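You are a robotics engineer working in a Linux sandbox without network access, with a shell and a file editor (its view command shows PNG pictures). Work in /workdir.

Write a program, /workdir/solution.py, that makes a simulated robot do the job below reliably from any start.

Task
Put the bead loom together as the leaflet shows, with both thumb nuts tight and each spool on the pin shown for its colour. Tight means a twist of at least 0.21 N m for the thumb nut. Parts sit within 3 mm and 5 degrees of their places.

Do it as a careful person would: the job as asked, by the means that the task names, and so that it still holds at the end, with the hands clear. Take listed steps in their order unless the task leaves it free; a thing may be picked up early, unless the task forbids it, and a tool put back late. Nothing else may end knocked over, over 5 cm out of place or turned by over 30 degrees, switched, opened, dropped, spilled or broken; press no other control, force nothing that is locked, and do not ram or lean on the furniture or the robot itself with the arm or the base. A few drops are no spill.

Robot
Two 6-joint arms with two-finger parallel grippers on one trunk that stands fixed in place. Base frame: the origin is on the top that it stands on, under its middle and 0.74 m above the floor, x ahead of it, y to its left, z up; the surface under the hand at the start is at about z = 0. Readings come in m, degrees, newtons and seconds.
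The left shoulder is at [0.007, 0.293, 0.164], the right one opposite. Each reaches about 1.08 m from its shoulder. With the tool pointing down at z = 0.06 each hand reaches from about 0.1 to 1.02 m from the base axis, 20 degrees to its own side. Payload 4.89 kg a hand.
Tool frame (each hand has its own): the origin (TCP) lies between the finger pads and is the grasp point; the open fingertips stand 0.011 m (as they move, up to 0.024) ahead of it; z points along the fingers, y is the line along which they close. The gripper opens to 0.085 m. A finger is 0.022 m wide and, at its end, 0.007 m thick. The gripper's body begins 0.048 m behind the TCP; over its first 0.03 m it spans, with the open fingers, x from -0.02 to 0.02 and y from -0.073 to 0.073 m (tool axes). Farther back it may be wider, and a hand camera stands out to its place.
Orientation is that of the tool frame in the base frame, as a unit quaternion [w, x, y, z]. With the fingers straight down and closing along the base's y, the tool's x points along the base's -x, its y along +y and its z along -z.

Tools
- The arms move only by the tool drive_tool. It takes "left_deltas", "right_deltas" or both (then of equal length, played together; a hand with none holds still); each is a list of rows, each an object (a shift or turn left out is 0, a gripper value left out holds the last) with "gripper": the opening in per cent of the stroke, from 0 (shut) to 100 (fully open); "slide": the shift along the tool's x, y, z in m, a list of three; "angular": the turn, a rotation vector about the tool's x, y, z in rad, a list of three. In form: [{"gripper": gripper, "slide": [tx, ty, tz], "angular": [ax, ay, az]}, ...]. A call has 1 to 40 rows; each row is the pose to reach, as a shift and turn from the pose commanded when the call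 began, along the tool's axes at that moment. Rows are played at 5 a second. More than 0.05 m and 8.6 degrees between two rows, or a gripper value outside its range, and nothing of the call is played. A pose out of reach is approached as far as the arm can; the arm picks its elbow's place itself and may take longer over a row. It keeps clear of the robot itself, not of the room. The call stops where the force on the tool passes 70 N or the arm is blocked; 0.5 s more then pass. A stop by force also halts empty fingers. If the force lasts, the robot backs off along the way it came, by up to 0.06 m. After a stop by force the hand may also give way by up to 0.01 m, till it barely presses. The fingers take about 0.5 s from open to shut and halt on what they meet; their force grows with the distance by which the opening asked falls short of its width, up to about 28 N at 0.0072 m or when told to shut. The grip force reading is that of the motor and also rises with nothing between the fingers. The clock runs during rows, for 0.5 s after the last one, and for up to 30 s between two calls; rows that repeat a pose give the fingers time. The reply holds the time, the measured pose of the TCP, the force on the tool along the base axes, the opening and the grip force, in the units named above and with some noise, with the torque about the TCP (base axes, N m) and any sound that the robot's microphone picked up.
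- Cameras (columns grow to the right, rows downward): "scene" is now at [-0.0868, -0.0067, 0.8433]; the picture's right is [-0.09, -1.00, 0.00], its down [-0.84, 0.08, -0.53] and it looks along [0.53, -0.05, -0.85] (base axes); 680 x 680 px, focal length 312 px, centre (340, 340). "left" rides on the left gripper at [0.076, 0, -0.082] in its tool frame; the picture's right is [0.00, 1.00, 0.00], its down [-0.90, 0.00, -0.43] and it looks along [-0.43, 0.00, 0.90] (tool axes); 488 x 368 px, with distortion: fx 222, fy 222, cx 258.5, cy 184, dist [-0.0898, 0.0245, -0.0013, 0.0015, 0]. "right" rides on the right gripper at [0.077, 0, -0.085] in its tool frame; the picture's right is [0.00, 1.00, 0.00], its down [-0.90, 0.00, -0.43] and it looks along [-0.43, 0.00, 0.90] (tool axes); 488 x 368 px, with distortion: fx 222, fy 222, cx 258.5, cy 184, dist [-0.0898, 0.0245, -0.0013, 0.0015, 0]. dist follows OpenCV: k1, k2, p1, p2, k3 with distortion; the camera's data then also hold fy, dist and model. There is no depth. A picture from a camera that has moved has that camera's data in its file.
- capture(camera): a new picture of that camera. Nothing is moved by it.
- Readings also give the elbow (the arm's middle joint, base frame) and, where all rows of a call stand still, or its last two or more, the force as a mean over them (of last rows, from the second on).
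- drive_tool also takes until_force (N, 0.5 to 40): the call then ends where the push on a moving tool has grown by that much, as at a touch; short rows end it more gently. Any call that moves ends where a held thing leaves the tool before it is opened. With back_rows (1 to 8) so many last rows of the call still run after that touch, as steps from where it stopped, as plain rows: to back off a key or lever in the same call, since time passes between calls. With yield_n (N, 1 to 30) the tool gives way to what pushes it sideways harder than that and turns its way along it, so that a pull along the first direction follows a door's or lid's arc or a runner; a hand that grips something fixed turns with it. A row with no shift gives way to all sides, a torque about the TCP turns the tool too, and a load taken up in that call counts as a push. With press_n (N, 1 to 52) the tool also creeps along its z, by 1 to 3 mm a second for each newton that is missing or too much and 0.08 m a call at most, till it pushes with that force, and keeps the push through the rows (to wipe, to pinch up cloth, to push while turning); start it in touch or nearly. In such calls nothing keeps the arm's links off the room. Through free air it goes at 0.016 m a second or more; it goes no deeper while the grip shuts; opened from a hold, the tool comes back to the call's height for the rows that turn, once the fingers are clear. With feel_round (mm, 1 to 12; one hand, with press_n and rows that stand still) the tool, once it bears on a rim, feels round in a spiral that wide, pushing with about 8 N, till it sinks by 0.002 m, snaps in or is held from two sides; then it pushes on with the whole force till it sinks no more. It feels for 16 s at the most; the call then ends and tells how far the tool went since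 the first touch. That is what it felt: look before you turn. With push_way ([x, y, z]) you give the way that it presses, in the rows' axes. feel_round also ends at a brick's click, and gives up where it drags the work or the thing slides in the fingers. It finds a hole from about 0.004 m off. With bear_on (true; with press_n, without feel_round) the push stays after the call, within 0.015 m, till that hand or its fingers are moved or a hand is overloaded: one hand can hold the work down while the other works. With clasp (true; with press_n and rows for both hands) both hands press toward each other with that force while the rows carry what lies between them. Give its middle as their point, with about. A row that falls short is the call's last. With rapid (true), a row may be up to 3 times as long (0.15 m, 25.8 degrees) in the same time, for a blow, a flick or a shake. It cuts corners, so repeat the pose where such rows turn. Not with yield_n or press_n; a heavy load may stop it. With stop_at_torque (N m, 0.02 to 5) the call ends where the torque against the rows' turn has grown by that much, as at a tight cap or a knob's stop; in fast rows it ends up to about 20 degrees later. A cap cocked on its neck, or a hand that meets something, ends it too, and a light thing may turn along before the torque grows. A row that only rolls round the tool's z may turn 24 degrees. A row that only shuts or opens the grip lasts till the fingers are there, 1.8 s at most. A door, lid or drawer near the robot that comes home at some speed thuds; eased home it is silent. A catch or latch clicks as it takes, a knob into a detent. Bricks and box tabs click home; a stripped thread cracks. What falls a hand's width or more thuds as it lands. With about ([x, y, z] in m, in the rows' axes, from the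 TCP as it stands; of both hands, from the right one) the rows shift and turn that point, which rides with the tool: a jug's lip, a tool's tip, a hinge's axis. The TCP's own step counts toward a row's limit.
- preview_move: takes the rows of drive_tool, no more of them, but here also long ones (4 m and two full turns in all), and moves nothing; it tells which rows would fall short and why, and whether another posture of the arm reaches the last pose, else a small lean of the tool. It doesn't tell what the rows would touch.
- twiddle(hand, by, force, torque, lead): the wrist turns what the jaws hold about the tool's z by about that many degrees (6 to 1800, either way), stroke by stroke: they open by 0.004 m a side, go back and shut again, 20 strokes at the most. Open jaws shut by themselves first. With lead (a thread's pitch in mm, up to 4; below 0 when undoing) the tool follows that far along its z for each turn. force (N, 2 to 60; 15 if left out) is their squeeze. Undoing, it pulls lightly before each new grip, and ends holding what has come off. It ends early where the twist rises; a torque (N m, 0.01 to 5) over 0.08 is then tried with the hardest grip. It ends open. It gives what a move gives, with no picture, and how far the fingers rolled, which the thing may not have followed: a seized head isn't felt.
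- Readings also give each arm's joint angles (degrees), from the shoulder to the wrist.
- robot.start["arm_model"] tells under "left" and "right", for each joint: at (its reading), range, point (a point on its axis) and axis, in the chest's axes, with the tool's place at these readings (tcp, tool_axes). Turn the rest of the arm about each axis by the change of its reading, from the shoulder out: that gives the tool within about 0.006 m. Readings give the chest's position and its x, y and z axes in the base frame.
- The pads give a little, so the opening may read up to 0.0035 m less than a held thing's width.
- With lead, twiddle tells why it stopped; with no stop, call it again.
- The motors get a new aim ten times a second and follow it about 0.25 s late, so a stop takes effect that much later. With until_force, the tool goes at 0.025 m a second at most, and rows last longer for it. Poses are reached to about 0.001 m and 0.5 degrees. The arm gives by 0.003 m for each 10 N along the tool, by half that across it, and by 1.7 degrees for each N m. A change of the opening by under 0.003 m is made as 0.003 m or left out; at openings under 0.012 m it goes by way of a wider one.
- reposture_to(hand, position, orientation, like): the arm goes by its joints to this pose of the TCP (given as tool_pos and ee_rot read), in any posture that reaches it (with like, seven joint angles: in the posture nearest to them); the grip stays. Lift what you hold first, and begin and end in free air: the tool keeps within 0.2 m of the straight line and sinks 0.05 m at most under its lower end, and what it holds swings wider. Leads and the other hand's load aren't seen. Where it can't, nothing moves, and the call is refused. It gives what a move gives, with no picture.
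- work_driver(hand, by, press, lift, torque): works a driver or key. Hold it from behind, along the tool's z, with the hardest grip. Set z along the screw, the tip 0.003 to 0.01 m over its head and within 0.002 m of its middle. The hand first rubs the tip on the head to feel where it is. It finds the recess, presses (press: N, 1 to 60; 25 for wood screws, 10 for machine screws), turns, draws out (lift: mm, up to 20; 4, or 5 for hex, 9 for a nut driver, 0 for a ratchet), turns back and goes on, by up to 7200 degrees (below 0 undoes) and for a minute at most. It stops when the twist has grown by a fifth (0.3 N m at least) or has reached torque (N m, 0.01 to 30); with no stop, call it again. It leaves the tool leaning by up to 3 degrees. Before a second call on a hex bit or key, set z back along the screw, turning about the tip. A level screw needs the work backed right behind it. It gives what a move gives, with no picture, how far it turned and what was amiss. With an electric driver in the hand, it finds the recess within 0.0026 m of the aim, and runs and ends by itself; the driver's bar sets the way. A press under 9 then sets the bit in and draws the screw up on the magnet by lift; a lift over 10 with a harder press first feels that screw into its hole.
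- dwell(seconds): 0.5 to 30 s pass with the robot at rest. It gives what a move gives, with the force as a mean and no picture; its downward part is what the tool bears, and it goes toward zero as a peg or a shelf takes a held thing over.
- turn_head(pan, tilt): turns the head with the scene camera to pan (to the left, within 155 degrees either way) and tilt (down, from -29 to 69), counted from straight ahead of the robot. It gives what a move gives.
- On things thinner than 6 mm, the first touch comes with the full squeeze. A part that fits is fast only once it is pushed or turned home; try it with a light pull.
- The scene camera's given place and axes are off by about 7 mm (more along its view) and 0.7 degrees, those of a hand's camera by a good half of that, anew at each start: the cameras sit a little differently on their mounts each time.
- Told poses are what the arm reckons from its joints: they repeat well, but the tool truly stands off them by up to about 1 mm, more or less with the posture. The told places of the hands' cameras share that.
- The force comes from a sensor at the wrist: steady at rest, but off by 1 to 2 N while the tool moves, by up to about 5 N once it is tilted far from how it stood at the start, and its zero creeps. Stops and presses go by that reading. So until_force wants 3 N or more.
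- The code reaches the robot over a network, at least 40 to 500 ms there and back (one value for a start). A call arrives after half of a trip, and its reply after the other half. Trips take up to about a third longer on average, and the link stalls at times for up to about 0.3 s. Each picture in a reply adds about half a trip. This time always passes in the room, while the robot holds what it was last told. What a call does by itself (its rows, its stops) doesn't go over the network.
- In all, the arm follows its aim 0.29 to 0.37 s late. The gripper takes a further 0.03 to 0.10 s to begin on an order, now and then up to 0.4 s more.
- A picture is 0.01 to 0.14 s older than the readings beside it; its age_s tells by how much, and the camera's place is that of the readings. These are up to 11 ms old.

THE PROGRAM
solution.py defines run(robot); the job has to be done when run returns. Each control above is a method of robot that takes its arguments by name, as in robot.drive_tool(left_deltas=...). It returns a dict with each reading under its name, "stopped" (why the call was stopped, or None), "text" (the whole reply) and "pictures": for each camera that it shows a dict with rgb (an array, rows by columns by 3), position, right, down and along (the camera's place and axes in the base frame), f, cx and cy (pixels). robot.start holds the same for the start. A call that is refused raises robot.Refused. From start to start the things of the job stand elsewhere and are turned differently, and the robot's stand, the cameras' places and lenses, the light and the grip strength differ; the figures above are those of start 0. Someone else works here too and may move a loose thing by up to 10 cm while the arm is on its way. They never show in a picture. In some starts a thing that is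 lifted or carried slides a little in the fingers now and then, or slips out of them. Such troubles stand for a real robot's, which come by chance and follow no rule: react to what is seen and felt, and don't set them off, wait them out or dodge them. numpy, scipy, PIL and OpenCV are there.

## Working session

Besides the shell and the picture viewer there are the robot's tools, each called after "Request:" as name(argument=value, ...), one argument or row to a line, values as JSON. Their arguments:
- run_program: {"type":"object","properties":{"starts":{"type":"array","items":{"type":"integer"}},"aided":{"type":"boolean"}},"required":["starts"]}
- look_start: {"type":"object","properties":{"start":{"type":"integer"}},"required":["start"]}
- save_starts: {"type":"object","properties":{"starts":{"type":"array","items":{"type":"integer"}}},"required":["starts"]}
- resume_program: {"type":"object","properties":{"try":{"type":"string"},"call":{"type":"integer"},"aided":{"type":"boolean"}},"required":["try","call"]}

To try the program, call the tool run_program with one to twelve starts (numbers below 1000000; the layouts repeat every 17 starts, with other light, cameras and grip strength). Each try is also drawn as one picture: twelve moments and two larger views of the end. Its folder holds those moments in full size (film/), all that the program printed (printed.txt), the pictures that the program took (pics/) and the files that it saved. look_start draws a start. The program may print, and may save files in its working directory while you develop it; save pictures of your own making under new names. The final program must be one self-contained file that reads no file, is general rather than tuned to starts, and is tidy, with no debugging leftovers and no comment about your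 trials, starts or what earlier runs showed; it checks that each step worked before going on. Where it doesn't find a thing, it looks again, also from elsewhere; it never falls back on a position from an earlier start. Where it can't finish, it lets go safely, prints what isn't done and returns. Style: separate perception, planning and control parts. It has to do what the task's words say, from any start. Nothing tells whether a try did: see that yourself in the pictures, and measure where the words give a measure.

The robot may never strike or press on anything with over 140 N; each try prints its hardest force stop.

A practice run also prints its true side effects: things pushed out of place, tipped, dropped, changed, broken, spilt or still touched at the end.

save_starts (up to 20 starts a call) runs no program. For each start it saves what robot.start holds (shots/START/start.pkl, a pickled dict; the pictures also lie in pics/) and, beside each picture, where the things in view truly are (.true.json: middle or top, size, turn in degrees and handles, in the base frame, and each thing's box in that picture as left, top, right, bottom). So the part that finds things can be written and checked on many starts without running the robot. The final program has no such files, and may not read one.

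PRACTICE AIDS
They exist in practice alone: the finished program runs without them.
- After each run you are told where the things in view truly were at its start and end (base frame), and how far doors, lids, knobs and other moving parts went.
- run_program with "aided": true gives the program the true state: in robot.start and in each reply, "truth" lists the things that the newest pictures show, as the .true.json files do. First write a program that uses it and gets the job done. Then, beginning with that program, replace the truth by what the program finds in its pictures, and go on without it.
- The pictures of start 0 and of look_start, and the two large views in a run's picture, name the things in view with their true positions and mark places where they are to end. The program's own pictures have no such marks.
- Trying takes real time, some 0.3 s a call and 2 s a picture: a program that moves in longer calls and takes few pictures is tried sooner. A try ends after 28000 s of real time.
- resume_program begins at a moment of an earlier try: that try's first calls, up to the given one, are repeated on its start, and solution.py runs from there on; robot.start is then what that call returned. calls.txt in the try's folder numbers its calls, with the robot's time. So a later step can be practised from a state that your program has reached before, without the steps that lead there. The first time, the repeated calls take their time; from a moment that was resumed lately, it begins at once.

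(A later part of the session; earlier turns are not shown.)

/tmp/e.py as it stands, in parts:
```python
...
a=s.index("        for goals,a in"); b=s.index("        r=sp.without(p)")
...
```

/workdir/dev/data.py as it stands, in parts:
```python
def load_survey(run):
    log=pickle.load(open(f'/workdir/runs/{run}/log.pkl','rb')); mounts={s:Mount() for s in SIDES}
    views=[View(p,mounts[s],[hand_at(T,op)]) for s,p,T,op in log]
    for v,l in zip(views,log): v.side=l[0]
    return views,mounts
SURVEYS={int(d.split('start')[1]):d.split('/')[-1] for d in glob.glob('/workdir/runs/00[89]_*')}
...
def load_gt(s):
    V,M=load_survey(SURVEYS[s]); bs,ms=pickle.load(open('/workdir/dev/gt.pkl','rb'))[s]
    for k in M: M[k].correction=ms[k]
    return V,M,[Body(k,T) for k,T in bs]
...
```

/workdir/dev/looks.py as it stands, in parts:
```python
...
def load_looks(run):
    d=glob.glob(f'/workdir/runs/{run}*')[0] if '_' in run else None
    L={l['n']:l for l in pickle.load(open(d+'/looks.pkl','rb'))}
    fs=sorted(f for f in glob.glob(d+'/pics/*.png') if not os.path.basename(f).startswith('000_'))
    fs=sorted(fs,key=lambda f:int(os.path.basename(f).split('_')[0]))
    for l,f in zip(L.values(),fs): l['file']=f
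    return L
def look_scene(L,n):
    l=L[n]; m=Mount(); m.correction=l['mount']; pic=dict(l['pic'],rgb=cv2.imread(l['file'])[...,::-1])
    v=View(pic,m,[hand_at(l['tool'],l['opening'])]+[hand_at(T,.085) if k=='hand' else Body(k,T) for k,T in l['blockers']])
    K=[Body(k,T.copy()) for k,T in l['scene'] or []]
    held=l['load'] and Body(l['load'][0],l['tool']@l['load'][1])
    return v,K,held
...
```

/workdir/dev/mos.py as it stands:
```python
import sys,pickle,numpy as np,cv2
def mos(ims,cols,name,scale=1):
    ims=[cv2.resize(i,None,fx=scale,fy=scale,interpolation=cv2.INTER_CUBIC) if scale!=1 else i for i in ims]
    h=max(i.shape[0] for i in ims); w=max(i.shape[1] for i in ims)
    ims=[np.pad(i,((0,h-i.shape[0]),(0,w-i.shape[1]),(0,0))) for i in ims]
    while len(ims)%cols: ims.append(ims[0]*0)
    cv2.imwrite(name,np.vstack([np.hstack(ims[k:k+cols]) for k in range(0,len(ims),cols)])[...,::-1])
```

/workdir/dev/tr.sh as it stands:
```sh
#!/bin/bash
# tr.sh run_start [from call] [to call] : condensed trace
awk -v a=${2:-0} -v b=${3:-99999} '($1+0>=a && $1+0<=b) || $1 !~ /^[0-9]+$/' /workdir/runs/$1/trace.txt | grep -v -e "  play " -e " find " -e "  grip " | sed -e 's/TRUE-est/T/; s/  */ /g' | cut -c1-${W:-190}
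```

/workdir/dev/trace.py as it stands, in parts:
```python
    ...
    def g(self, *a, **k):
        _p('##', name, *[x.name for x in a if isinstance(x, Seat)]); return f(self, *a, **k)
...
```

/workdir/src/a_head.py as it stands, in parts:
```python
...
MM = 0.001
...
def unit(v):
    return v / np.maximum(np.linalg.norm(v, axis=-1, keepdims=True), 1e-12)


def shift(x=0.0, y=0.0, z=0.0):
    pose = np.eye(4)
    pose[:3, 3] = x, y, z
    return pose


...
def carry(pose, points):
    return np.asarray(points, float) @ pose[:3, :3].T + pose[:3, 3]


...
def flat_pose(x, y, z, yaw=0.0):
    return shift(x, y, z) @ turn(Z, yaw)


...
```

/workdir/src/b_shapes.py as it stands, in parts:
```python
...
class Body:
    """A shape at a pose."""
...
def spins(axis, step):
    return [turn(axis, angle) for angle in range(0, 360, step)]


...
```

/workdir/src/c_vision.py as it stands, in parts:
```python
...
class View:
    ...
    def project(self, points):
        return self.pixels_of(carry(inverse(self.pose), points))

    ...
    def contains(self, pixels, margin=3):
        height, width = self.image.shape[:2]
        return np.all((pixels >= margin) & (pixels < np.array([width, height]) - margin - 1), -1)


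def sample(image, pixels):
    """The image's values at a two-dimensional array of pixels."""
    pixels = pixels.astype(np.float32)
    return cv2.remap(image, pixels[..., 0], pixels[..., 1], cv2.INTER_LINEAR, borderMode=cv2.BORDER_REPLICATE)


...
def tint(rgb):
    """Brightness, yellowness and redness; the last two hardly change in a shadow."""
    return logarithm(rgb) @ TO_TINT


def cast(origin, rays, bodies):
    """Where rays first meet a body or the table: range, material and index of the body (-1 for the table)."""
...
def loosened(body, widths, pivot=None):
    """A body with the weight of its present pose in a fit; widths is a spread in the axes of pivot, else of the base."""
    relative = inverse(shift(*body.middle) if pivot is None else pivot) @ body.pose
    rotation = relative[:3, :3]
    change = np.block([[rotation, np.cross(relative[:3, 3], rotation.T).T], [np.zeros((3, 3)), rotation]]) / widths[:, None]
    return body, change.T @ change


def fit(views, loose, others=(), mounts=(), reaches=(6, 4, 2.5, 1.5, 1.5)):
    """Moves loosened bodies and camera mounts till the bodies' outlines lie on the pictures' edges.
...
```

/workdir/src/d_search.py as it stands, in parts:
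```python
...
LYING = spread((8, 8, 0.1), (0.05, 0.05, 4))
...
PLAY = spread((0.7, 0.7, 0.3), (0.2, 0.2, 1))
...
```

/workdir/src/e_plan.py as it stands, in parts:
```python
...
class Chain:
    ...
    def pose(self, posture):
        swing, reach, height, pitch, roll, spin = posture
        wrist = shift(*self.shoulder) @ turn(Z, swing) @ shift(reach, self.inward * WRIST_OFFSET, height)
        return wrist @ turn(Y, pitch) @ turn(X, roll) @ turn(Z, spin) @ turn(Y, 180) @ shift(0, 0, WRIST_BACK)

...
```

View /workdir/runs/016_start44/film.png

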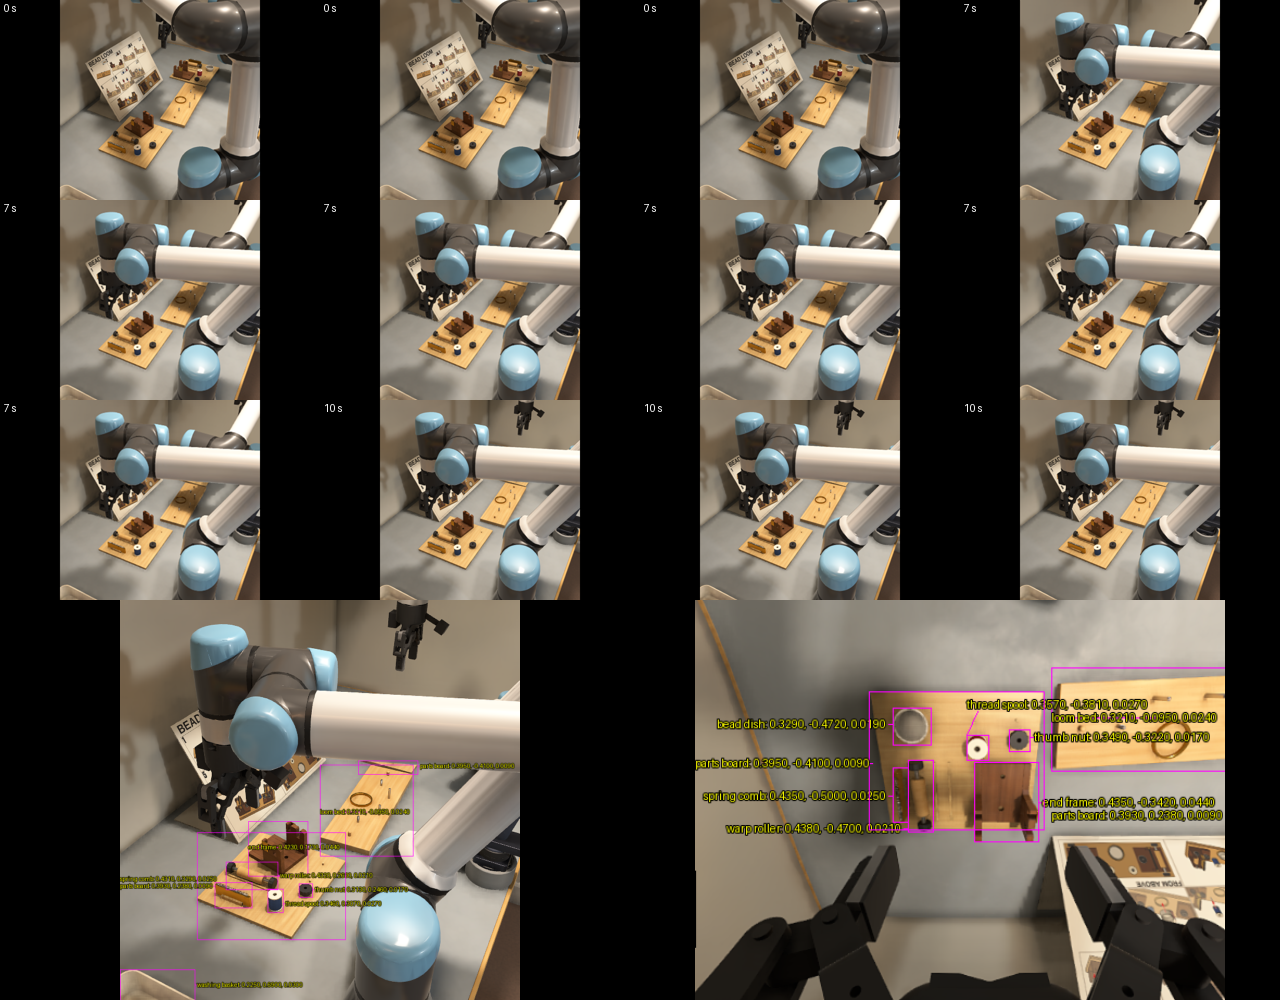

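```bash
cd /workdir; cat > /tmp/s.py <<'E'
import pickle,glob,numpy as np
for p in sorted(glob.glob('shots/*/start.pkl'),key=lambda p:int(p.split('/')[1])):
    s=pickle.load(open(p,'rb')); print(p.split('/')[1],s['left_tool_pos'],np.round(s['left_ee_rot'],2),s['right_tool_pos'],np.round(s['right_ee_rot'],2),np.round(s['left_joint angles']).astype(int)[[1,3,6]],np.round(s['right_joint angles']).astype(int)[[1,3,6]], np.round(s['chest position'],3))
E
python3 /tmp/s.py; for r in 40 42 46; do grep -h "dish" runs/016_start$r/trace.txt | cut -c1-210; done
```

```text
0 [0.5571, 0.0678, 0.3448] [0. 0. 1. 0.] [0.4904, -0.4824, 0.3392] [ 0. -0.  1.  0.] [14 74 23] [-11 101 -26] [0.    0.    0.164]
1 [0.4741, 0.0316, 0.2594] [ 0. -0.  1.  0.] [0.472, -0.4567, 0.3457] [0. 0. 1. 0.] [ 9 93 30] [-14 102 -24] [-0.     0.     0.164]
2 [0.5504, 0.1107, 0.26] [ 0. -0.  1.  0.] [0.4681, -0.3087, 0.3296] [0. 0. 1. 0.] [11 91 19] [-12 104  -3] [0.    0.    0.164]
3 [0.5422, 0.1436, 0.3114] [ 0. -0.  1.  0.] [0.5132, -0.3824, 0.2906] [ 0. -0.  1. -0.] [ 7 88 16] [ -7 105 -12] [-0.    -0.     0.164]
4 [0.495, 0.2649, 0.2538] [0. 0. 1. 0.] [0.4967, -0.2612, 0.2573] [0. 0. 1. 0.] [ -5 109   3] [ -5 108   3] [ 0.    -0.     0.164]
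5 [0.5528, 0.0926, 0.2603] [0. 0. 1. 0.] [0.6555, -0.4244, 0.2547] [0. 0. 1. 0.] [12 89 20] [ 13  89 -13] [-0.    -0.     0.164]
6 [0.5609, 0.0053, 0.3028] [0. 0. 1. 0.] [0.5286, -0.5317, 0.242] [0. 0. 1. 0.] [20 73 28] [ -2 108 -30] [-0.    -0.     0.164]
7 [0.4731, -0.0399, 0.2513] [0. 0. 1. 0.] [0.5131, -0.2818, 0.2718] [0. 0. 1. 0.] [16 85 36] [ -4 105   0] [-0.    -0.     0.164]
8 [0.4732, -0.0387, 0.2918] [-0.  0.  1.  0.] [0.1772, -0.6609, 0.2968] [0. 0. 1. 0.] [15 80 35] [-37 122 -94] [-0.    -0.     0.164]
9 [0.539, 0.1558, 0.3346] [0. 0. 1. 0.] [0.5617, -0.3136, 0.2918] [ 0. -0.  1.  0.] [ 5 86 15] [ 1 97 -3] [-0.     0.     0.164]
10 [0.5585, -0.0514, 0.3097] [0. 0. 1. 0.] [0.5291, -0.513, 0.2548] [ 0. -0.  1.  0.] [25 64 32] [ -3 106 -28] [-0.     0.     0.164]
11 [0.4745, 0.0057, 0.2871] [0. 0. 1. 0.] [0.5493, -0.5592, 0.2954] [0. 0. 1. 0.] [11 86 32] [  0  97 -31] [0.    0.    0.164]
12 [0.4746, -0.0088, 0.2983] [0. 0. 1. 0.] [0.4585, -0.4055, 0.3233] [-0. -0.  1. -0.] [12 83 33] [-16 107 -18] [-0.    -0.     0.164]
13 [0.5609, -0.0055, 0.3153] [0. 0. 1. 0.] [0.517, -0.4748, 0.2945] [0. 0. 1. 0.] [21 70 29] [ -7 104 -24] [ 0.    -0.     0.164]
14 [0.5605, -0.0186, 0.3351] [0. 0. 1. 0.] [0.1606, -0.6723, 0.343] [0. 0. 1. 0.] [22 65 30] [-36 114 -98] [0.    0.    0.164]
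15 [0.5599, -0.0391, 0.3049] [ 0. -0.  1.  0.] [0.1456, -0.6627, 0.3032] [0. 0. 1. 0.] [24 67 31] [ -39  122 -102] [ 0.    -0.     0.164]
16 [0.556, 0.0763, 0.2912] [ 0. -0.  1.  0.] [0.4882, -0.2762, 0.2636] [0. 0. 1. 0.] [13 83 22] [ -7 109   1] [0.    0.    0.164]
 39    40    find dish (228.4,-423.8,9.1 y0.0 t0.0) (0.9893075947698794, 380)
419   823 ## fill bead dish
419   823   plan dish (228.4,-423.8,9.1 y0.0 t0.0) -> (246.3,-30.7,18.6 y-95.5 t0.2) cost 3.9 g0.7 w48 take (234.6,-422.1,42.8 y15.0 t15.0) put (240.1,-30.0,52.3 y174.5 t14.8) op 64/64 2.3s
427   836    settle2 dish 0.94 311 [-0.30 0.45 0.06|0.0 0.0 0.0] (228.0,-423.4,9.1 y15.0 t0.0) TRUE-est [ 1.   1.4 -0.1] yaw -90.0 tilt 0
435   856    sight dish 0.30/172 load [-0.02 0.00 -4.41|0.0 0.0 -0.0] TRUE-est [-3.2  0.2 -0.3] yaw 72.0 tilt 6
438   865    lower dish at [0.6  0.65 3.17]
440   882    sight dish 0.62/174 load [-0.00 -0.00 -0.00|-0.0 0.0 0.0] TRUE-est [-1.8 -0.1  0.5] yaw 72.0 tilt 0
442   886 ## check bead dish
447   890    settle2 dish 0.83 406 [-0.33 0.88 0.06|0.2 0.1 -0.1] (247.4,-26.7,18.7 y-97.2 t0.0) TRUE-est [-0.4  0.7 -0.7] yaw 72.0 tilt 0
456   902    settle3 dish 0.89 475 [-0.51 0.57 0.04|0.2 0.1 -1.2] (247.0,-27.0,18.6 y-98.3 t0.0) TRUE-est [-0.   1.  -0.6] yaw 72.0 tilt 0
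 39    37    find dish (273.1,-459.8,8.9 y-1.4 t0.0) (0.975055670839908, 381)
441   836 ## fill bead dish
441   836   plan dish (273.1,-459.8,8.9 y-1.4 t0.0) -> (259.9,-67.3,18.6 y-88.7 t0.2) cost 1.6 g0.7 w48 take (277.5,-464.4,42.6 y133.6 t15.0) put (259.9,-61.0,52.3 y-88.7 t15.0) op 64/64 2.1s
447   846    settle2 dish 0.98 397 [-0.46 1.11 0.07|0.0 0.0 -0.5] (273.6,-458.7,8.9 y-46.9 t0.0) TRUE-est [-0.6 -0.3  0.1] yaw 76.0 tilt 0
454   861    sight dish 0.75/184 load [-0.00 0.00 -0.00|-0.0 0.0 -0.0] TRUE-est [ 0.2  0.3 -1.7] yaw -141.0 tilt 3
457   870    lower dish at [ 0.11 -0.26  1.67]
459   873 ## check bead dish
464   877    settle2 dish 0.94 355 [-0.35 -0.08 0.05|0.2 -0.0 -0.1] (260.2,-66.9,18.6 y-88.8 t0.0) TRUE-est [-0.2 -1.1 -0.6] yaw -141.0 tilt 0
473   889    settle3 dish 0.85 462 [-0.48 0.27 0.04|0.2 -0.0 -0.6] (260.5,-66.7,18.5 y-89.3 t0.0) TRUE-est [-0.5 -1.3 -0.5] yaw -141.0 tilt 0
 39    43    find dish (203.3,-423.2,9.0 y-0.0 t0.0) (0.9678731265401406, 329)
403   848 ## fill bead dish
403   848   plan dish (203.3,-423.2,9.0 y-0.0 t0.0) None 2.2s
403   848   plan dish (203.3,-423.2,9.0 y-0.0 t0.0) None 3.9s
403   848   plan dish (203.3,-423.2,9.0 y-0.0 t0.0) -> (120.0,-232.0,0.0 y0.0 t0.0) cost 4.0 g0.3 w48 take (213.7,-420.4,37.7 y15.0 t30.0) put (120.0,-221.2,28.7 y90.0 t30.0) op 64/64 1.7s
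411   867    settle2 dish 0.90 187 [0.07 -1.11 0.05|-0.0 -0.0 6.1] (202.9,-422.1,9.0 y-158.9 t0.0) TRUE-est [ 2.1  0.1 -0. ] yaw -3.0 tilt 0
418   881    sight dish 0.45/96 load [0.00 0.00 0.00|-0.0 0.0 0.0] TRUE-est [0.6 2.2 0.5] yaw 66.0 tilt 0
420   886    lower dish at [ 0.4  -0.02  0.12]
422   889 ## fill bead dish
422   889   plan dish (120.4,-232.0,0.1 y-90.3 t0.1) -> (282.2,-22.2,18.1 y102.7 t0.2) cost 1.9 g0.7 w48 take (120.4,-225.7,33.9 y89.7 t15.0) put (276.1,-23.6,51.9 y-167.3 t14.8) op 64/64 2.9s
428   897    settle2 dish 0.87 436 [0.85 0.96 -0.05|0.1 -0.0 -0.8] (119.4,-231.2,0.1 y88.9 t0.0) TRUE-est [ 1.6  1.2 -0.1] yaw 65.0 tilt 0
435   914    sight dish 0.53/176 load [0.00 0.00 0.00|0.0 0.0 0.0] TRUE-est [-1.8  0.1  0.4] yaw 169.0 tilt 0
438   924    lower dish at [ 0.54  1.04 -0.51]
440   927 ## check bead dish
445   932    settle2 dish 0.91 385 [0.36 1.09 0.08|-0.2 -0.0 -0.0] (280.5,-22.7,18.5 y102.6 t0.0) TRUE-est [ 0.5  0.7 -0.5] yaw 168.0 tilt 0
454   943    settle3 dish 0.92 401 [0.21 1.70 0.02|-0.2 0.0 -0.7] (279.9,-22.8,18.4 y101.8 t0.0) TRUE-est [ 1.1  0.8 -0.4] yaw 168.0 tilt 0
```

```bash
cd /workdir; grep -n -i -e "dish" -e china src/b_shapes.py; sed -n '/^class Outline/,/^def fit/p' src/c_vision.py; sed -n '/^def support/,$p' src/c_vision.py; cat dev/see.py; cat dev/data.py | head -30
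```

```text
11:         "cream": ((2.76, 0.11, 0.09), (0.07, 0.07, 0.09)), "china": ((2.61, 0.13, 0.16), (0.13, 0.05, 0.06)),
180:def dish_shape():
182:    shape.tube((0, 0), 21.3, 22.5, 0.4, 19.6, "china", edges=False).tube((0, 0), 22.5, 23.8, 0.4, 19.6, "glaze", edges=False)
183:    return shape.cylinder((0, 0), 21.5, 0.4, 3, "china", edges=False)
223:          "dish": dish_shape(), "leaflet": leaflet_shape(), "shoulder": shoulder_shape(),
291:         "red": SPOOL_RESTS, "blue": SPOOL_RESTS, "dish": [rest(Z, 0, 0), rest(-Z, 0, 0.1), rest(X, 360, 0.1)]}
293:SYMMETRIES = {"frame": spins(Z, 360), "comb": spins(Z, 180), "nut": spins(Z, 15), "dish": spins(Z, 15),
358:    return [frames, nuts, rollers, combs, spools, [Seat("bead dish", "dish", base, at(0, RING_Y, BED_TOP), RING_TOP - BED_TOP)]]
class Outline:
    """The points of a body at which a view should show a change of material, and the edges found near them."""

    def __init__(self, view, body, others):
        self.view, self.body = view, body
        eye = view.pose[:3, 3]
        points, tangents = self._candidates(carry(inverse(body.pose), eye))
        world = carry(body.pose, points)
        pixels = view.project(world)
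        along = view.project(world + 0.5 * MM * tangents @ body.pose[:3, :3].T) - pixels
        span = np.linalg.norm(world - eye, axis=1)
        keep = view.contains(pixels, 5) & (np.linalg.norm(along, axis=1) > 0.15 * MM * view.focal[0] / span)
        bodies = [body] + [b for b in others if b is not body] + view.blockers
        if keep.any():
            keep[keep] = cast(eye, unit(world[keep] - eye), bodies)[0] > span[keep] - 1.0 * MM
        self.points, self.normals = points[keep], unit(along[keep][:, ::-1] * (1, -1))
        self.sides = np.zeros((0, 2), int)
        if keep.any():
            self._choose(pixels[keep], [b for b in bodies if b.kind != "shoulder"])
        self.found, self.quality = np.zeros((len(self.points), 2)), np.zeros(len(self.points))

    def _candidates(self, eye):
        shape = self.body.shape
        middles, axes, radii = shape.round_sides[:, :3], shape.round_sides[:, 3:6], shape.round_sides[:, 6:]
        toward = eye - middles
        toward -= axes * np.sum(toward * axes, 1, keepdims=True)
        cosine = np.minimum(radii / np.maximum(np.linalg.norm(toward, axis=1, keepdims=True), 1e-9), 1)
        ahead, aside = radii * cosine * unit(toward), radii * np.sqrt(1 - cosine ** 2) * np.cross(axes, unit(toward))
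        return (np.r_[shape.edge_points, middles + ahead + aside, middles + ahead - aside],
                np.r_[shape.edge_tangents, axes, axes])

    def _choose(self, pixels, bodies):
        offsets = np.array([-2.2, -0.7, 0.7, 2.2])
        rays = self.view.rays(pixels[:, None] + offsets[:, None] * self.normals[:, None])
        _, material, owner = (a.reshape(-1, 4) for a in cast(self.view.pose[:3, 3], rays, bodies))
        robot, glaze, rim = (np.any(material == MATERIALS.index(name), 1) for name in ("robot", "glaze", "rim"))
        keep = ((material[:, 0] == material[:, 1]) & (material[:, 2] == material[:, 3]) & (material[:, 1] != material[:, 2])
                & np.any(owner[:, 1:3] == 0, 1) & ~robot & (rim | ~glaze))
        self.points, self.normals, self.sides = self.points[keep], self.normals[keep], material[keep, 1:3]

    def _likeness(self, profile, tints):
        """From 0 to 1, how much the change at each step of the profiles is like that between the two materials."""
        contrast = tints[self.sides[:, 1]] - tints[self.sides[:, 0]]
        expected, size = (contrast @ np.linalg.inv(TO_TINT))[:, None], np.linalg.norm(contrast, axis=1)[:, None]
        seen = logarithm(profile[:, 6:]) - logarithm(profile[:, :-6])
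        change = np.where(profile[:, 6:] > BLOWN_OUT, np.maximum(seen, expected), seen)
        change = np.where(profile[:, :-6] > BLOWN_OUT, np.minimum(change, expected), change) @ TO_TINT
        agreement = np.einsum("nsc,nc->ns", change, contrast) / size
        strength = np.minimum(agreement / (0.35 * size + 0.05), np.linalg.norm(seen, axis=2) / 0.15)
        return np.clip(agreement / np.maximum(np.linalg.norm(change, axis=2), 1e-6), 0, 1) ** 2 * np.clip(strength, 0, 1)

    def search(self, reach):
        """Finds, within reach pixels of each point, the edge that best has the expected contrast."""
        if not len(self.points):
            return
        pixels = self.view.project(carry(self.body.pose, self.points))
        steps = np.arange(-2 * np.ceil(reach) - 4, 2 * np.ceil(reach) + 5) / 2
        line = pixels[:, None] + steps[:, None] * self.normals[:, None]
        sideways = (self.normals[:, ::-1] * (1, -1))[:, None]
        profile = sum(sample(self.view.image, line + k * sideways) for k in (-1, 0, 1)) / 3
        slope = np.linalg.norm(profile[:, 4:] + profile[:, 3:-1] - profile[:, 1:-3] - profile[:, :-4], axis=2)[:, 1:-1]
        quality = np.maximum(self._likeness(profile, TINTS), self._likeness(profile, GLOSSY_TINTS))[:, 1:-1]
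        before, at, after = slope[:, :-2], slope[:, 1:-1], slope[:, 2:]
        steps = steps[4:-4]
        quality *= (at >= before) & (at > after)
        best = np.argmax(quality * np.sqrt(at) * np.exp(-(steps / reach) ** 2), 1)
        pick = np.arange(len(best)), best
        fraction = (before[pick] - after[pick]) / np.minimum(2 * (before[pick] - 2 * at[pick] + after[pick]), -1e-6)
        self.found = pixels + (steps[best] + 0.5 * np.clip(fraction, -0.5, 0.5))[:, None] * self.normals
        self.quality = quality[pick]

    def misses(self):
        return np.sum((self.view.project(carry(self.body.pose, self.points)) - self.found) * self.normals, 1)

    def slopes(self):
        """How the misses change with a nudge of the body and with a nudge of the camera."""
        to_camera = inverse(self.view.pose) @ self.body.pose
        seen = carry(to_camera, self.points)
        here = self.view.pixels_of(seen)
        pull = np.stack([np.sum((self.view.pixels_of(seen + 1e-5 * e) - here) * self.normals, 1) for e in np.eye(3)], 1) / 1e-5
        own = pull @ to_camera[:3, :3]
        return np.c_[own, np.cross(self.points, own)], -np.c_[pull, np.cross(seen, pull)]


def spread(mm, degrees):
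    """How far a pose may be off, along and about three axes."""
    return np.r_[np.broadcast_to(mm, 3) * MM, np.radians(np.broadcast_to(degrees, 3))]


def loosened(body, widths, pivot=None):
    """A body with the weight of its present pose in a fit; widths is a spread in the axes of pivot, else of the base."""
    relative = inverse(shift(*body.middle) if pivot is None else pivot) @ body.pose
    rotation = relative[:3, :3]
    change = np.block([[rotation, np.cross(relative[:3, 3], rotation.T).T], [np.zeros((3, 3)), rotation]]) / widths[:, None]
    return body, change.T @ change


def fit(views, loose, others=(), mounts=(), reaches=(6, 4, 2.5, 1.5, 1.5)):
def support(outlines):
    """The share of the outline that lies on edges of the right contrast, and how many points were in sight."""
    scores = [np.minimum(1, 1.6 * o.quality) * (np.abs(o.misses()) < 1.3) for o in outlines]
    count = sum(map(len, scores))
    return (float(np.concatenate(scores).mean()) if count else 0.0), count
exec(open('/workdir/dev/looks.py').read())
# see.py run:n ...   believed scene before the fit; env S scale, C columns, B box "x0,y0,x1,y1" in flipped px, K kinds
ims=[]; S=float(os.environ.get('S',1.5)); box=os.environ.get('B'); kinds=os.environ.get('K')
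for a in sys.argv[1:]:
    run,n=a.split(':'); L=load_looks(run); v,K,held=look_scene(L,int(n)); K+= [held] if held else []
    im=draw(v,[b for b in K if b.kind!='leaflet' and (not kinds or b.kind in kinds.split(','))],K,S=S,gain=float(os.environ.get('G',1)))
    if box: x0,y0,x1,y1=(int(int(t)*S) for t in box.split(',')); im=im[y0:y1,x0:x1].copy()
    cv2.putText(im,a,(5,15),0,.5,(255,255,0)); ims.append(im)
save(ims,int(os.environ.get('C',2)))
def load_survey(run):
    log=pickle.load(open(f'/workdir/runs/{run}/log.pkl','rb')); mounts={s:Mount() for s in SIDES}
    views=[View(p,mounts[s],[hand_at(T,op)]) for s,p,T,op in log]
    for v,l in zip(views,log): v.side=l[0]
    return views,mounts
SURVEYS={int(d.split('start')[1]):d.split('/')[-1] for d in glob.glob('/workdir/runs/00[89]_*')}
def truth_body(t,side_colour=None):
    c=np.array(t['centre']); n=t['name']; yaw=t['yaw']; z0=t['foot_top_z'][0]
    if n=='loom bed': return Body('bed',flat_pose(c[0],c[1],0,yaw))
    if n=='parts board': return Body('board',flat_pose(c[0],c[1],0,yaw))
    if n=='leaflet': return Body('leaflet',flat_pose(c[0],c[1],0,yaw+90)@shift(-.0965)) if c[2]<.3 else None
    if n=='end frame': return Body('frame',flat_pose(c[0],c[1],c[2]-.035,yaw))
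    if n=='warp roller': return Body('roller',flat_pose(*c,yaw))
    if n=='spring comb': return Body('comb',flat_pose(c[0],c[1],c[2]-.016,yaw))
    if n=='bead dish': return Body('dish',flat_pose(c[0],c[1],c[2]-.01,yaw))
    if n=='thumb nut': return Body('nut',flat_pose(*c,0)@turn(X,t['tilt'])@shift(0,0,-.008))
    if n=='thread spool': return Body('blue' if c[1]>0 else 'red',flat_pose(*c,0)@turn(Y,0 if t['tilt']<45 else 90)@turn(X,0 if t['tilt']<45 else 90)@turn(Y,0 if t['tilt']<45 else 0))
def layout_truth(s):
    out=[]
    for f in glob.glob(f'/workdir/shots/{s}/pics/*.true.json')+glob.glob(f'/workdir/shots/{s+17}/pics/*.true.json')+glob.glob(f'/workdir/shots/{s+34}/pics/*.true.json'):
        d=json.load(open(f))
        for t in (d if isinstance(d,list) else d['things']):
            if not any(u['name']==t['name'] and np.linalg.norm(np.subtract(u['centre'],t['centre']))<.01 for u in out): out.append(t)
    out+=EXTRA.get(s,[])
    return [b for b in map(truth_body,out) if b]
def _t(n,c,yaw=0): return dict(name=n,centre=c,yaw=yaw,tilt=0,foot_top_z=[0,0])
EXTRA={0:[_t('thread spool',[.223,-.335,.027]),_t('bead dish',[.213,-.393,.019])],4:[_t('thread spool',[.184,.46,.027])],6:[_t('thread spool',[.226,-.353,.027]),_t('bead dish',[.229,-.422,.019])],
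 8:[_t('thumb nut',[.25,-.305,.017])],11:[_t('thread spool',[.215,-.318,.027]),_t('bead dish',[.229,-.422,.019])]}
BOARDS={0:(.295,.29,-90),7:(.245,.29,-90),12:(.295,.29,-90),15:(.295,.24,-90),6:(.295,.29,-90),9:(.295,.39,-90),10:(.393,.238,-89),14:(.295,.24,-90),16:(.295,.34,-90),13:(.295,.29,-90)}
for _s,_b in BOARDS.items(): EXTRA.setdefault(_s,[]).append(_t('parts board',[_b[0],_b[1],.009],_b[2]))
```

```bash
cd /workdir; sed -n 176,184p src/b_shapes.py; sed -n 5,26p src/b_shapes.py; cat dev/lib.py | head -30; cat > /tmp/t33.py <<'E'
exec(open('/workdir/dev/lib.py').read()); exec(open('/workdir/dev/data.py').read()); exec(open('/workdir/dev/looks.py').read())
ims=[]
def crop(v,b,S=4,h=30):
    p=v.project(b.middle).round().astype(int)
    if not v.contains(p,h): return None
    im=np.clip(v.image[p[1]-h:p[1]+h,p[0]-h:p[0]+h],0,255).astype(np.uint8)
    return cv2.resize(im,None,fx=S,fy=S,interpolation=cv2.INTER_CUBIC)
for s in (6,9):
    _,_,G=load_gt(s); V,M=load_survey(SURVEYS[s]); d=[g for g in G if g.kind=='dish'][0]
    c=[x for x in (crop(v,d) for v in V) if x is not None][:4]; ims+=c+[c[0]*0]*(4-len(c))
L=load_looks('015_start36'); c=[]
for n in L:
    if n>600:
        for t in L[n]['truth'] or []:
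            if t['name']=='bead dish' and t['tilt']>170:
                v=look_scene(L,n)[0]; x=crop(v,Body('dish',flat_pose(*t['centre'][:2],t['centre'][2]-.01,0)))
                if x is not None: c.append(x); print(n,end=' ')
ims+=c[:8]
rows=[np.hstack(ims[i:i+4]) for i in range(0,len(ims)-3,4)]
cv2.imwrite('/tmp/a.png',np.vstack(rows)[...,::-1])
E
python3 /tmp/t33.py
```

```text
        shape.cylinder((0, 0), 3.8, *sorted((18 * end, 18.05 * end)), "bore")
    return shape


def dish_shape():
    shape = Shape().tube((0, 0), 21.2, 23.9, 19.6, 20, "rim").cylinder((0, 0), 23.9, 0, 0.4, "rim")
    shape.tube((0, 0), 21.3, 22.5, 0.4, 19.6, "china", edges=False).tube((0, 0), 22.5, 23.8, 0.4, 19.6, "glaze", edges=False)
    return shape.cylinder((0, 0), 21.5, 0.4, 3, "china", edges=False)

# ======================================================================================================

# Brightness, yellowness and redness of each material in even light, and how much they scatter.
LOOKS = {"table": ((2.55, 0.05, 0.05), (0.06, 0.035, 0.04)), "pine": ((2.59, 0.39, 0.33), (0.08, 0.09, 0.13)),
         "walnut": ((2.22, 0.40, 0.68), (0.16, 0.09, 0.09)), "brass": ((2.27, 1.05, 0.68), (0.13, 0.28, 0.13)),
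         "black": ((2.15, 0.08, 0.14), (0.14, 0.07, 0.08)), "steel": ((2.42, 0.18, 0.22), (0.15, 0.13, 0.12)),
         "cream": ((2.76, 0.11, 0.09), (0.07, 0.07, 0.09)), "china": ((2.61, 0.13, 0.16), (0.13, 0.05, 0.06)),
         "red": ((2.12, 0.12, 1.55), (0.13, 0.12, 0.27)), "blue": ((2.14, -0.27, -0.22), (0.16, 0.16, 0.2)),
         "bore": ((2.20, 0.23, 0.24), (0.2, 0.08, 0.09)), "paper": ((2.72, 0.12, 0.12), (0.2, 0.1, 0.1)),
         "spring": ((2.40, 0.30, 0.30), (0.13, 0.14, 0.1)),
         "rim": ((2.70, 0.13, 0.14), (0.1, 0.06, 0.07)), "glaze": ((2.50, 0.28, 0.26), (0.15, 0.15, 0.14)),
         "pit": ((1.80, 0.06, 0.10), (0.15, 0.1, 0.1)), "robot": ((1.90, 0.07, 0.10), (0.3, 0.1, 0.1))}
GLOSSY_LOOKS = {**LOOKS, "walnut": ((2.47, 0.22, 0.46), (0.1, 0.06, 0.08)), "rim": ((2.35, 0.13, 0.14), (0.1, 0.06, 0.07))}
MATERIALS = list(LOOKS)
TINTS, GLOSSY_TINTS = (np.array([look[0] for look in looks.values()], np.float32) for looks in (LOOKS, GLOSSY_LOOKS))
AXES = {"z": np.eye(3), "y": np.array([X, Z, Y]), "x": np.array([Y, Z, X])}


class Shape:
    """A union of convex solids, with points on its edges and on its round sides."""

    def __init__(self, spacing=2.5):
import sys,glob,pickle,json,time,os
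sys.path.insert(0,'/workdir/dev')
from mos import mos
for f in sorted(glob.glob('/workdir/src/*.py')): exec(compile(open(f).read(),f,'exec'))
np.set_printoptions(precision=4,suppress=True,linewidth=200)
def qpose(p,q):
    T=shift(*p); T[:3,:3]=Rotation.from_quat([q[1],q[2],q[3],q[0]]).as_matrix(); return T
def overlay(view,outlines,S=3,crop=None,flip=True,gain=1.0):
    im=cv2.resize(np.clip(view.image*gain,0,255).astype(np.uint8),None,fx=S,fy=S,interpolation=cv2.INTER_CUBIC)
    allp=[]
    for o in outlines:
        if o.view is not view or not len(o.points): continue
        px=view.project(carry(o.body.pose,o.points)); allp.append(px); m=o.misses()
        for p,q,e in zip(px,o.quality,m):
            cv2.circle(im,tuple(np.round(((p+.5)*S-.5)*8).astype(int)),8,(0,255,0) if q>.4 and abs(e)<1.3 else (255,0,255),-1,cv2.LINE_AA,3)
    if crop and allp:
        a=np.concatenate(allp); c=(a.max(0)+a.min(0))/2*S
        x0=int(np.clip(c[0]-crop[0]/2,0,im.shape[1]-crop[0])); y0=int(np.clip(c[1]-crop[1]/2,0,im.shape[0]-crop[1]))
        im=im[y0:y0+crop[1],x0:x0+crop[0]]
    elif crop: im=im[:crop[1],:crop[0]]
    return np.ascontiguousarray(im[::-1,::-1]) if flip else im
def ortho(view,T,us,vs,S=8,gain=1.3,grid=10):
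    """image of plane z=0 of T; us, vs ranges in mm"""
    u=np.arange(us[0],us[1],1/S); v=np.arange(vs[1],vs[0],-1/S)
    U,V=np.meshgrid(u,v); P=carry(T,np.stack([U,V,0*U],-1)*MM)
    px=view.project(P).astype(np.float32)
    im=np.clip(255*(np.clip(cv2.remap(view.image,px[...,0],px[...,1],cv2.INTER_CUBIC),0,255)/255)**(1/gain),0,255).astype(np.uint8)
    ov=im.copy()
    for a in range(int(np.ceil(us[0]/grid))*grid,int(us[1])+1,grid):
        x=int(round((a-us[0])*S)); cv2.line(ov,(x,0),(x,im.shape[0]),(0,255,255),1); cv2.putText(im,str(a),(x+2,12),0,.42,(0,0,255),1);cv2.putText(ov,str(a),(x+2,12),0,.42,(0,0,255),1)
649 657 660 663 666 669 672 675 678 681 684 687 690 697 702 705 709 712 715 718 721 724 727 
```

View /tmp/a.png

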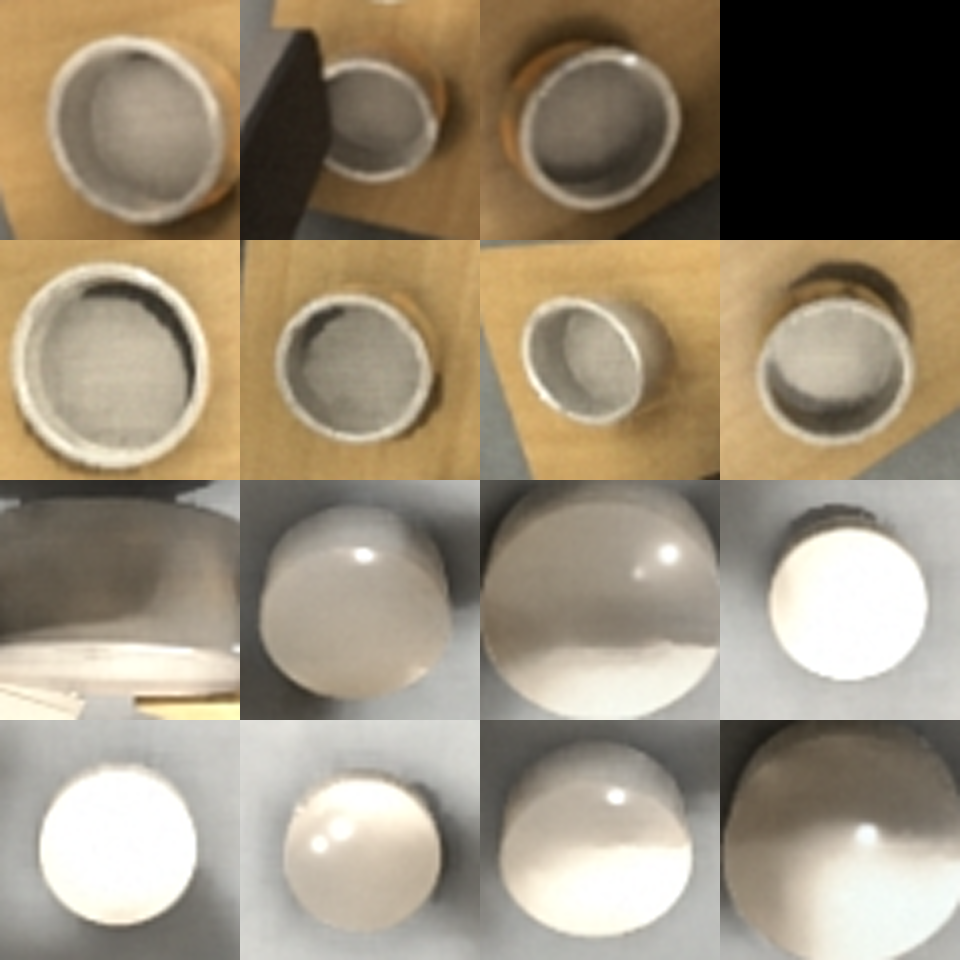

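```bash
cd /workdir; cat > /tmp/t34.py <<'E'
exec(open('/workdir/dev/lib.py').read()); exec(open('/workdir/dev/data.py').read()); exec(open('/workdir/dev/looks.py').read())
def rim_contrast(dish, views, known):
    face = dish.pose @ shift(0, 0, 0.02 * (dish.pose[2, 2] > 0))
    rings = carry(face, np.array([spin[:3, 0] * radius * MM for spin in spins(Z, 15) for radius in (23, 22, 21, 18.5, 17)])).reshape(-1, 5, 3)
    contrasts = []
    for view in views:
        eye, pixels = view.pose[:3, 3], view.project(rings)
        unhidden = cast(eye, unit(rings[:, 2] - eye), known + view.blockers)[0] > np.linalg.norm(rings[:, 2] - eye, axis=1)
        brightness = tint(sample(view.image, pixels))[view.contains(pixels).all(1) & unhidden, :, 0]
        contrasts += list(brightness[:, :3].max(1) - brightness[:, 3:].mean(1))
    return np.percentile(contrasts,(25,50)) if contrasts else None, len(contrasts)
for s in sorted(SURVEYS):
    _,_,G=load_gt(s); V,M=load_survey(SURVEYS[s]); d=[g for g in G if g.kind=='dish'][0]; K=[g for g in G if g is not d]
    fit(V,[loosened(d,LYING)],K)
    print(s,rim_contrast(d,V,K),[ '%.2f'%r[0][1] for r in (rim_contrast(d,[v],K) for v in V) if r[1]>10])
L=load_looks('015_start36'); out=[]
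for n in L:
    if n>655:
        for t in L[n]['truth'] or []:
            if t['name']=='bead dish' and t['tilt']>170:
                v,K,_=look_scene(L,n); K=[b for b in K if b.kind!='dish']; d=Body('dish',flat_pose(*t['centre'][:2],t['centre'][2]-.01,0)); fit([v],[loosened(d,PLAY)],K); r=rim_contrast(d,[v],K)
                if r[1]>10: out.append('%.2f'%r[0][1])
print(out)
E
python3 /tmp/t34.py; W=200 dev/tr.sh 016_start42 83 132 | head -60
```

```text
0 (array([0.1237, 0.1839]), 91) ['0.19', '0.17', '0.04', '0.26']
1 (array([-0.0195,  0.0944]), 82) ['0.03', '0.11', '-0.03', '0.29']
2 (array([-0.0076,  0.0486]), 99) ['0.19', '0.01', '0.02', '0.03']
3 (array([-0.0112,  0.0324]), 96) ['0.13', '0.06', '0.01', '0.00']
4 (array([0.0335, 0.1342]), 105) ['0.21', '0.10', '0.14', '-0.01']
5 (array([-0.0033,  0.1083]), 89) ['0.23', '-0.01', '0.16', '0.05']
6 (array([0.0046, 0.1007]), 88) ['0.02', '0.09', '0.04', '0.23']
7 (array([0.0006, 0.101 ]), 71) ['0.20', '-0.19', '0.10', '0.01']
8 (array([0.0526, 0.1753]), 80) ['0.25', '0.21', '-0.01']
9 (array([-0.0119,  0.0783]), 107) ['0.03', '0.14', '0.11', '0.01', '-0.01']
10 (array([-0.0772,  0.0227]), 85) ['-0.06', '0.01', '-0.03', '0.20']
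11 (array([0.0353, 0.1251]), 88) ['0.19', '0.07', '0.14', '-0.00']
12 (array([-0.0192,  0.0549]), 74) ['-0.03', '0.04', '0.03', '0.25']
14 (array([0.0672, 0.1235]), 62) ['0.21', '0.06', '0.14']
15 (array([-0.0047,  0.1334]), 72) ['0.21', '0.05', '0.00']
16 (array([0.0383, 0.1282]), 96) ['0.15', '0.14', '0.01', '0.15']
['0.01', '0.00', '-0.00', '-0.00', '0.00', '-0.00', '-0.00', '-0.00', '-0.00', '0.00', '-0.00', '0.00', '0.02', '0.01', '0.01', '0.02', '0.01', '-0.00', '-0.00', '-0.00', '-0.00', '0.03']
 83 137 track True ['0.87/83', '0.00/0'] bed [0.98 0.31 0.20|-0.0 -0.0 0.1] seat [-0.98 -0.20 0.19|0.0 0.0 0.1] T [-0.6 -0.4 0.2] yaw -89.0 tilt 0
 83 137 settle2 frame 0.75 592 [0.32 -0.20 -0.61|-0.1 0.1 0.3] (279.7,41.7,17.5 y91.3 t0.0) T [-0.7 -0.7 -0.1] yaw 91.0 tilt 0
 83 137 ## fill left thumb nut
 83 137 plan nut (420.5,72.1,0.1 y7.0 t0.0) -> (280.1,11.4,34.0 y91.0 t0.1) cost 0.3 g0.0 w28 take (420.5,72.1,28.0 y67.0 t0.0) put (280.1,11.3,62.0 y91.0 t0.1) op 44/44 0.1s
 89 144 settle2 nut 0.51 174 [-0.56 0.18 -0.06|0.0 -0.0 -0.0] (420.1,71.6,-0.0 y67.0 t0.0) T [-38.1 -81.6 -0. ] yaw 81.0 tilt 0
 89 144 MISHAP the nut is not where it was
 89 144 ## recover
 99 155 settle3 frame 0.83 550 [-0.22 0.19 -0.68|-0.1 0.1 -0.0] (278.8,41.5,17.5 y91.0 t0.0) T [ 0.2 -0.5 -0.1] yaw 91.0 tilt 0
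 99 155 settle3 frame 0.73 175 [0.49 -0.59 -0.78|0.1 -0.1 -0.9] (282.6,-188.7,17.0 y-89.8 t0.0) T [ 0.4 -0.3 0.4] yaw -89.0 tilt 0
 99 155 glance nut 0.03 224 (420.5,72.1,0.1 y67.0 t0.0)
 99 155 ## fill left thumb nut
 99 155 plan nut (382.5,-9.3,0.0 y0.0 t0.0) -> (279.6,11.7,34.2 y91.0 t0.1) cost 0.5 g0.0 w28 take (382.5,-9.3,28.0 y-180.0 t0.0) put (279.6,11.7,62.1 y91.0 t0.1) op 44/44 0.1s
107 167 settle2 nut 0.95 171 [-0.23 -0.22 -0.02|0.0 -0.0 -0.0] (382.7,-9.1,0.0 y180.0 t0.0) T [-0.7 -0.9 -0. ] yaw 81.0 tilt 0
114 181 track True ['0.69/48', '0.87/217', '1.00/26'] bed [-0.02 0.90 0.24|-0.0 0.0 0.0] seat [0.05 -0.93 0.34|-0.0 -0.1 0.0] T [-1. -0.8 -0.1] yaw -89.0 tilt 0
114 181 sight nut 0.64/57 load [-0.00 -0.00 -0.00|0.0 0.0 0.0] T [-0.1 1.2 0.8] yaw -9.0 tilt 2
116 186 lower nut at [0.28 0.28 1.03]
118 188 ## check left thumb nut
123 193 track True ['0.76/70', '0.79/213', '0.93/89'] bed [-0.03 -0.42 0.04|-0.0 -0.0 -0.1] seat [0.05 0.14 -0.16|0.0 -0.0 0.0] T [-0.6 -0.8 -0.1] yaw -89.0 tilt 0
123 193 settle2 nut 0.18 168 [-0.03 2.10 1.58|-0.1 0.2 -0.0] (278.2,11.8,35.9 y91.1 t0.0) T [ 8.8 6.2 -3.9] yaw -23.0 tilt 53
123 193 MISHAP the nut did not stay as it was set down
123 193 ## recover
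132 205 settle3 frame 0.85 760 [0.13 -0.22 -0.64|-0.1 0.0 0.3] (279.8,41.9,17.8 y91.2 t0.0) T [-0.8 -0.9 -0.4] yaw 91.0 tilt 0
132 205 settle3 frame 0.84 523 [0.55 0.17 -0.70|0.1 -0.1 -0.3] (283.4,-188.7,17.5 y-89.4 t0.0) T [-0.4 -0.3 -0.1] yaw -89.0 tilt 0
132 205 settle3 nut 0.18 253 [2.38 -0.58 1.50|-0.1 0.1 -0.0] (280.6,14.2,35.9 y90.9 t0.0) T [ 6.4 3.8 -3.9] yaw -23.0 tilt 53
132 205 glance nut 0.21 254 (280.7,12.2,35.5 y91.3 t0.4)
132 205 settle3 nut 0.18 253 [2.38 -0.58 1.50|-0.1 0.1 -0.0] (280.6,14.2,35.9 y90.9 t0.0) T [ 6.4 3.8 -3.9] yaw -23.0 tilt 53
132 205 ## fill right thumb nut
132 205 plan nut (250.5,-303.8,9.2 y0.0 t0.0) -> (282.8,-158.2,34.2 y-89.1 t0.1) cost 1.3 g0.3 w28 take (253.1,-299.3,39.5 y-120.0 t15.0) put (281.4,-153.3,64.5 y-74.1 t14.9) op 44/44 0.6s
```

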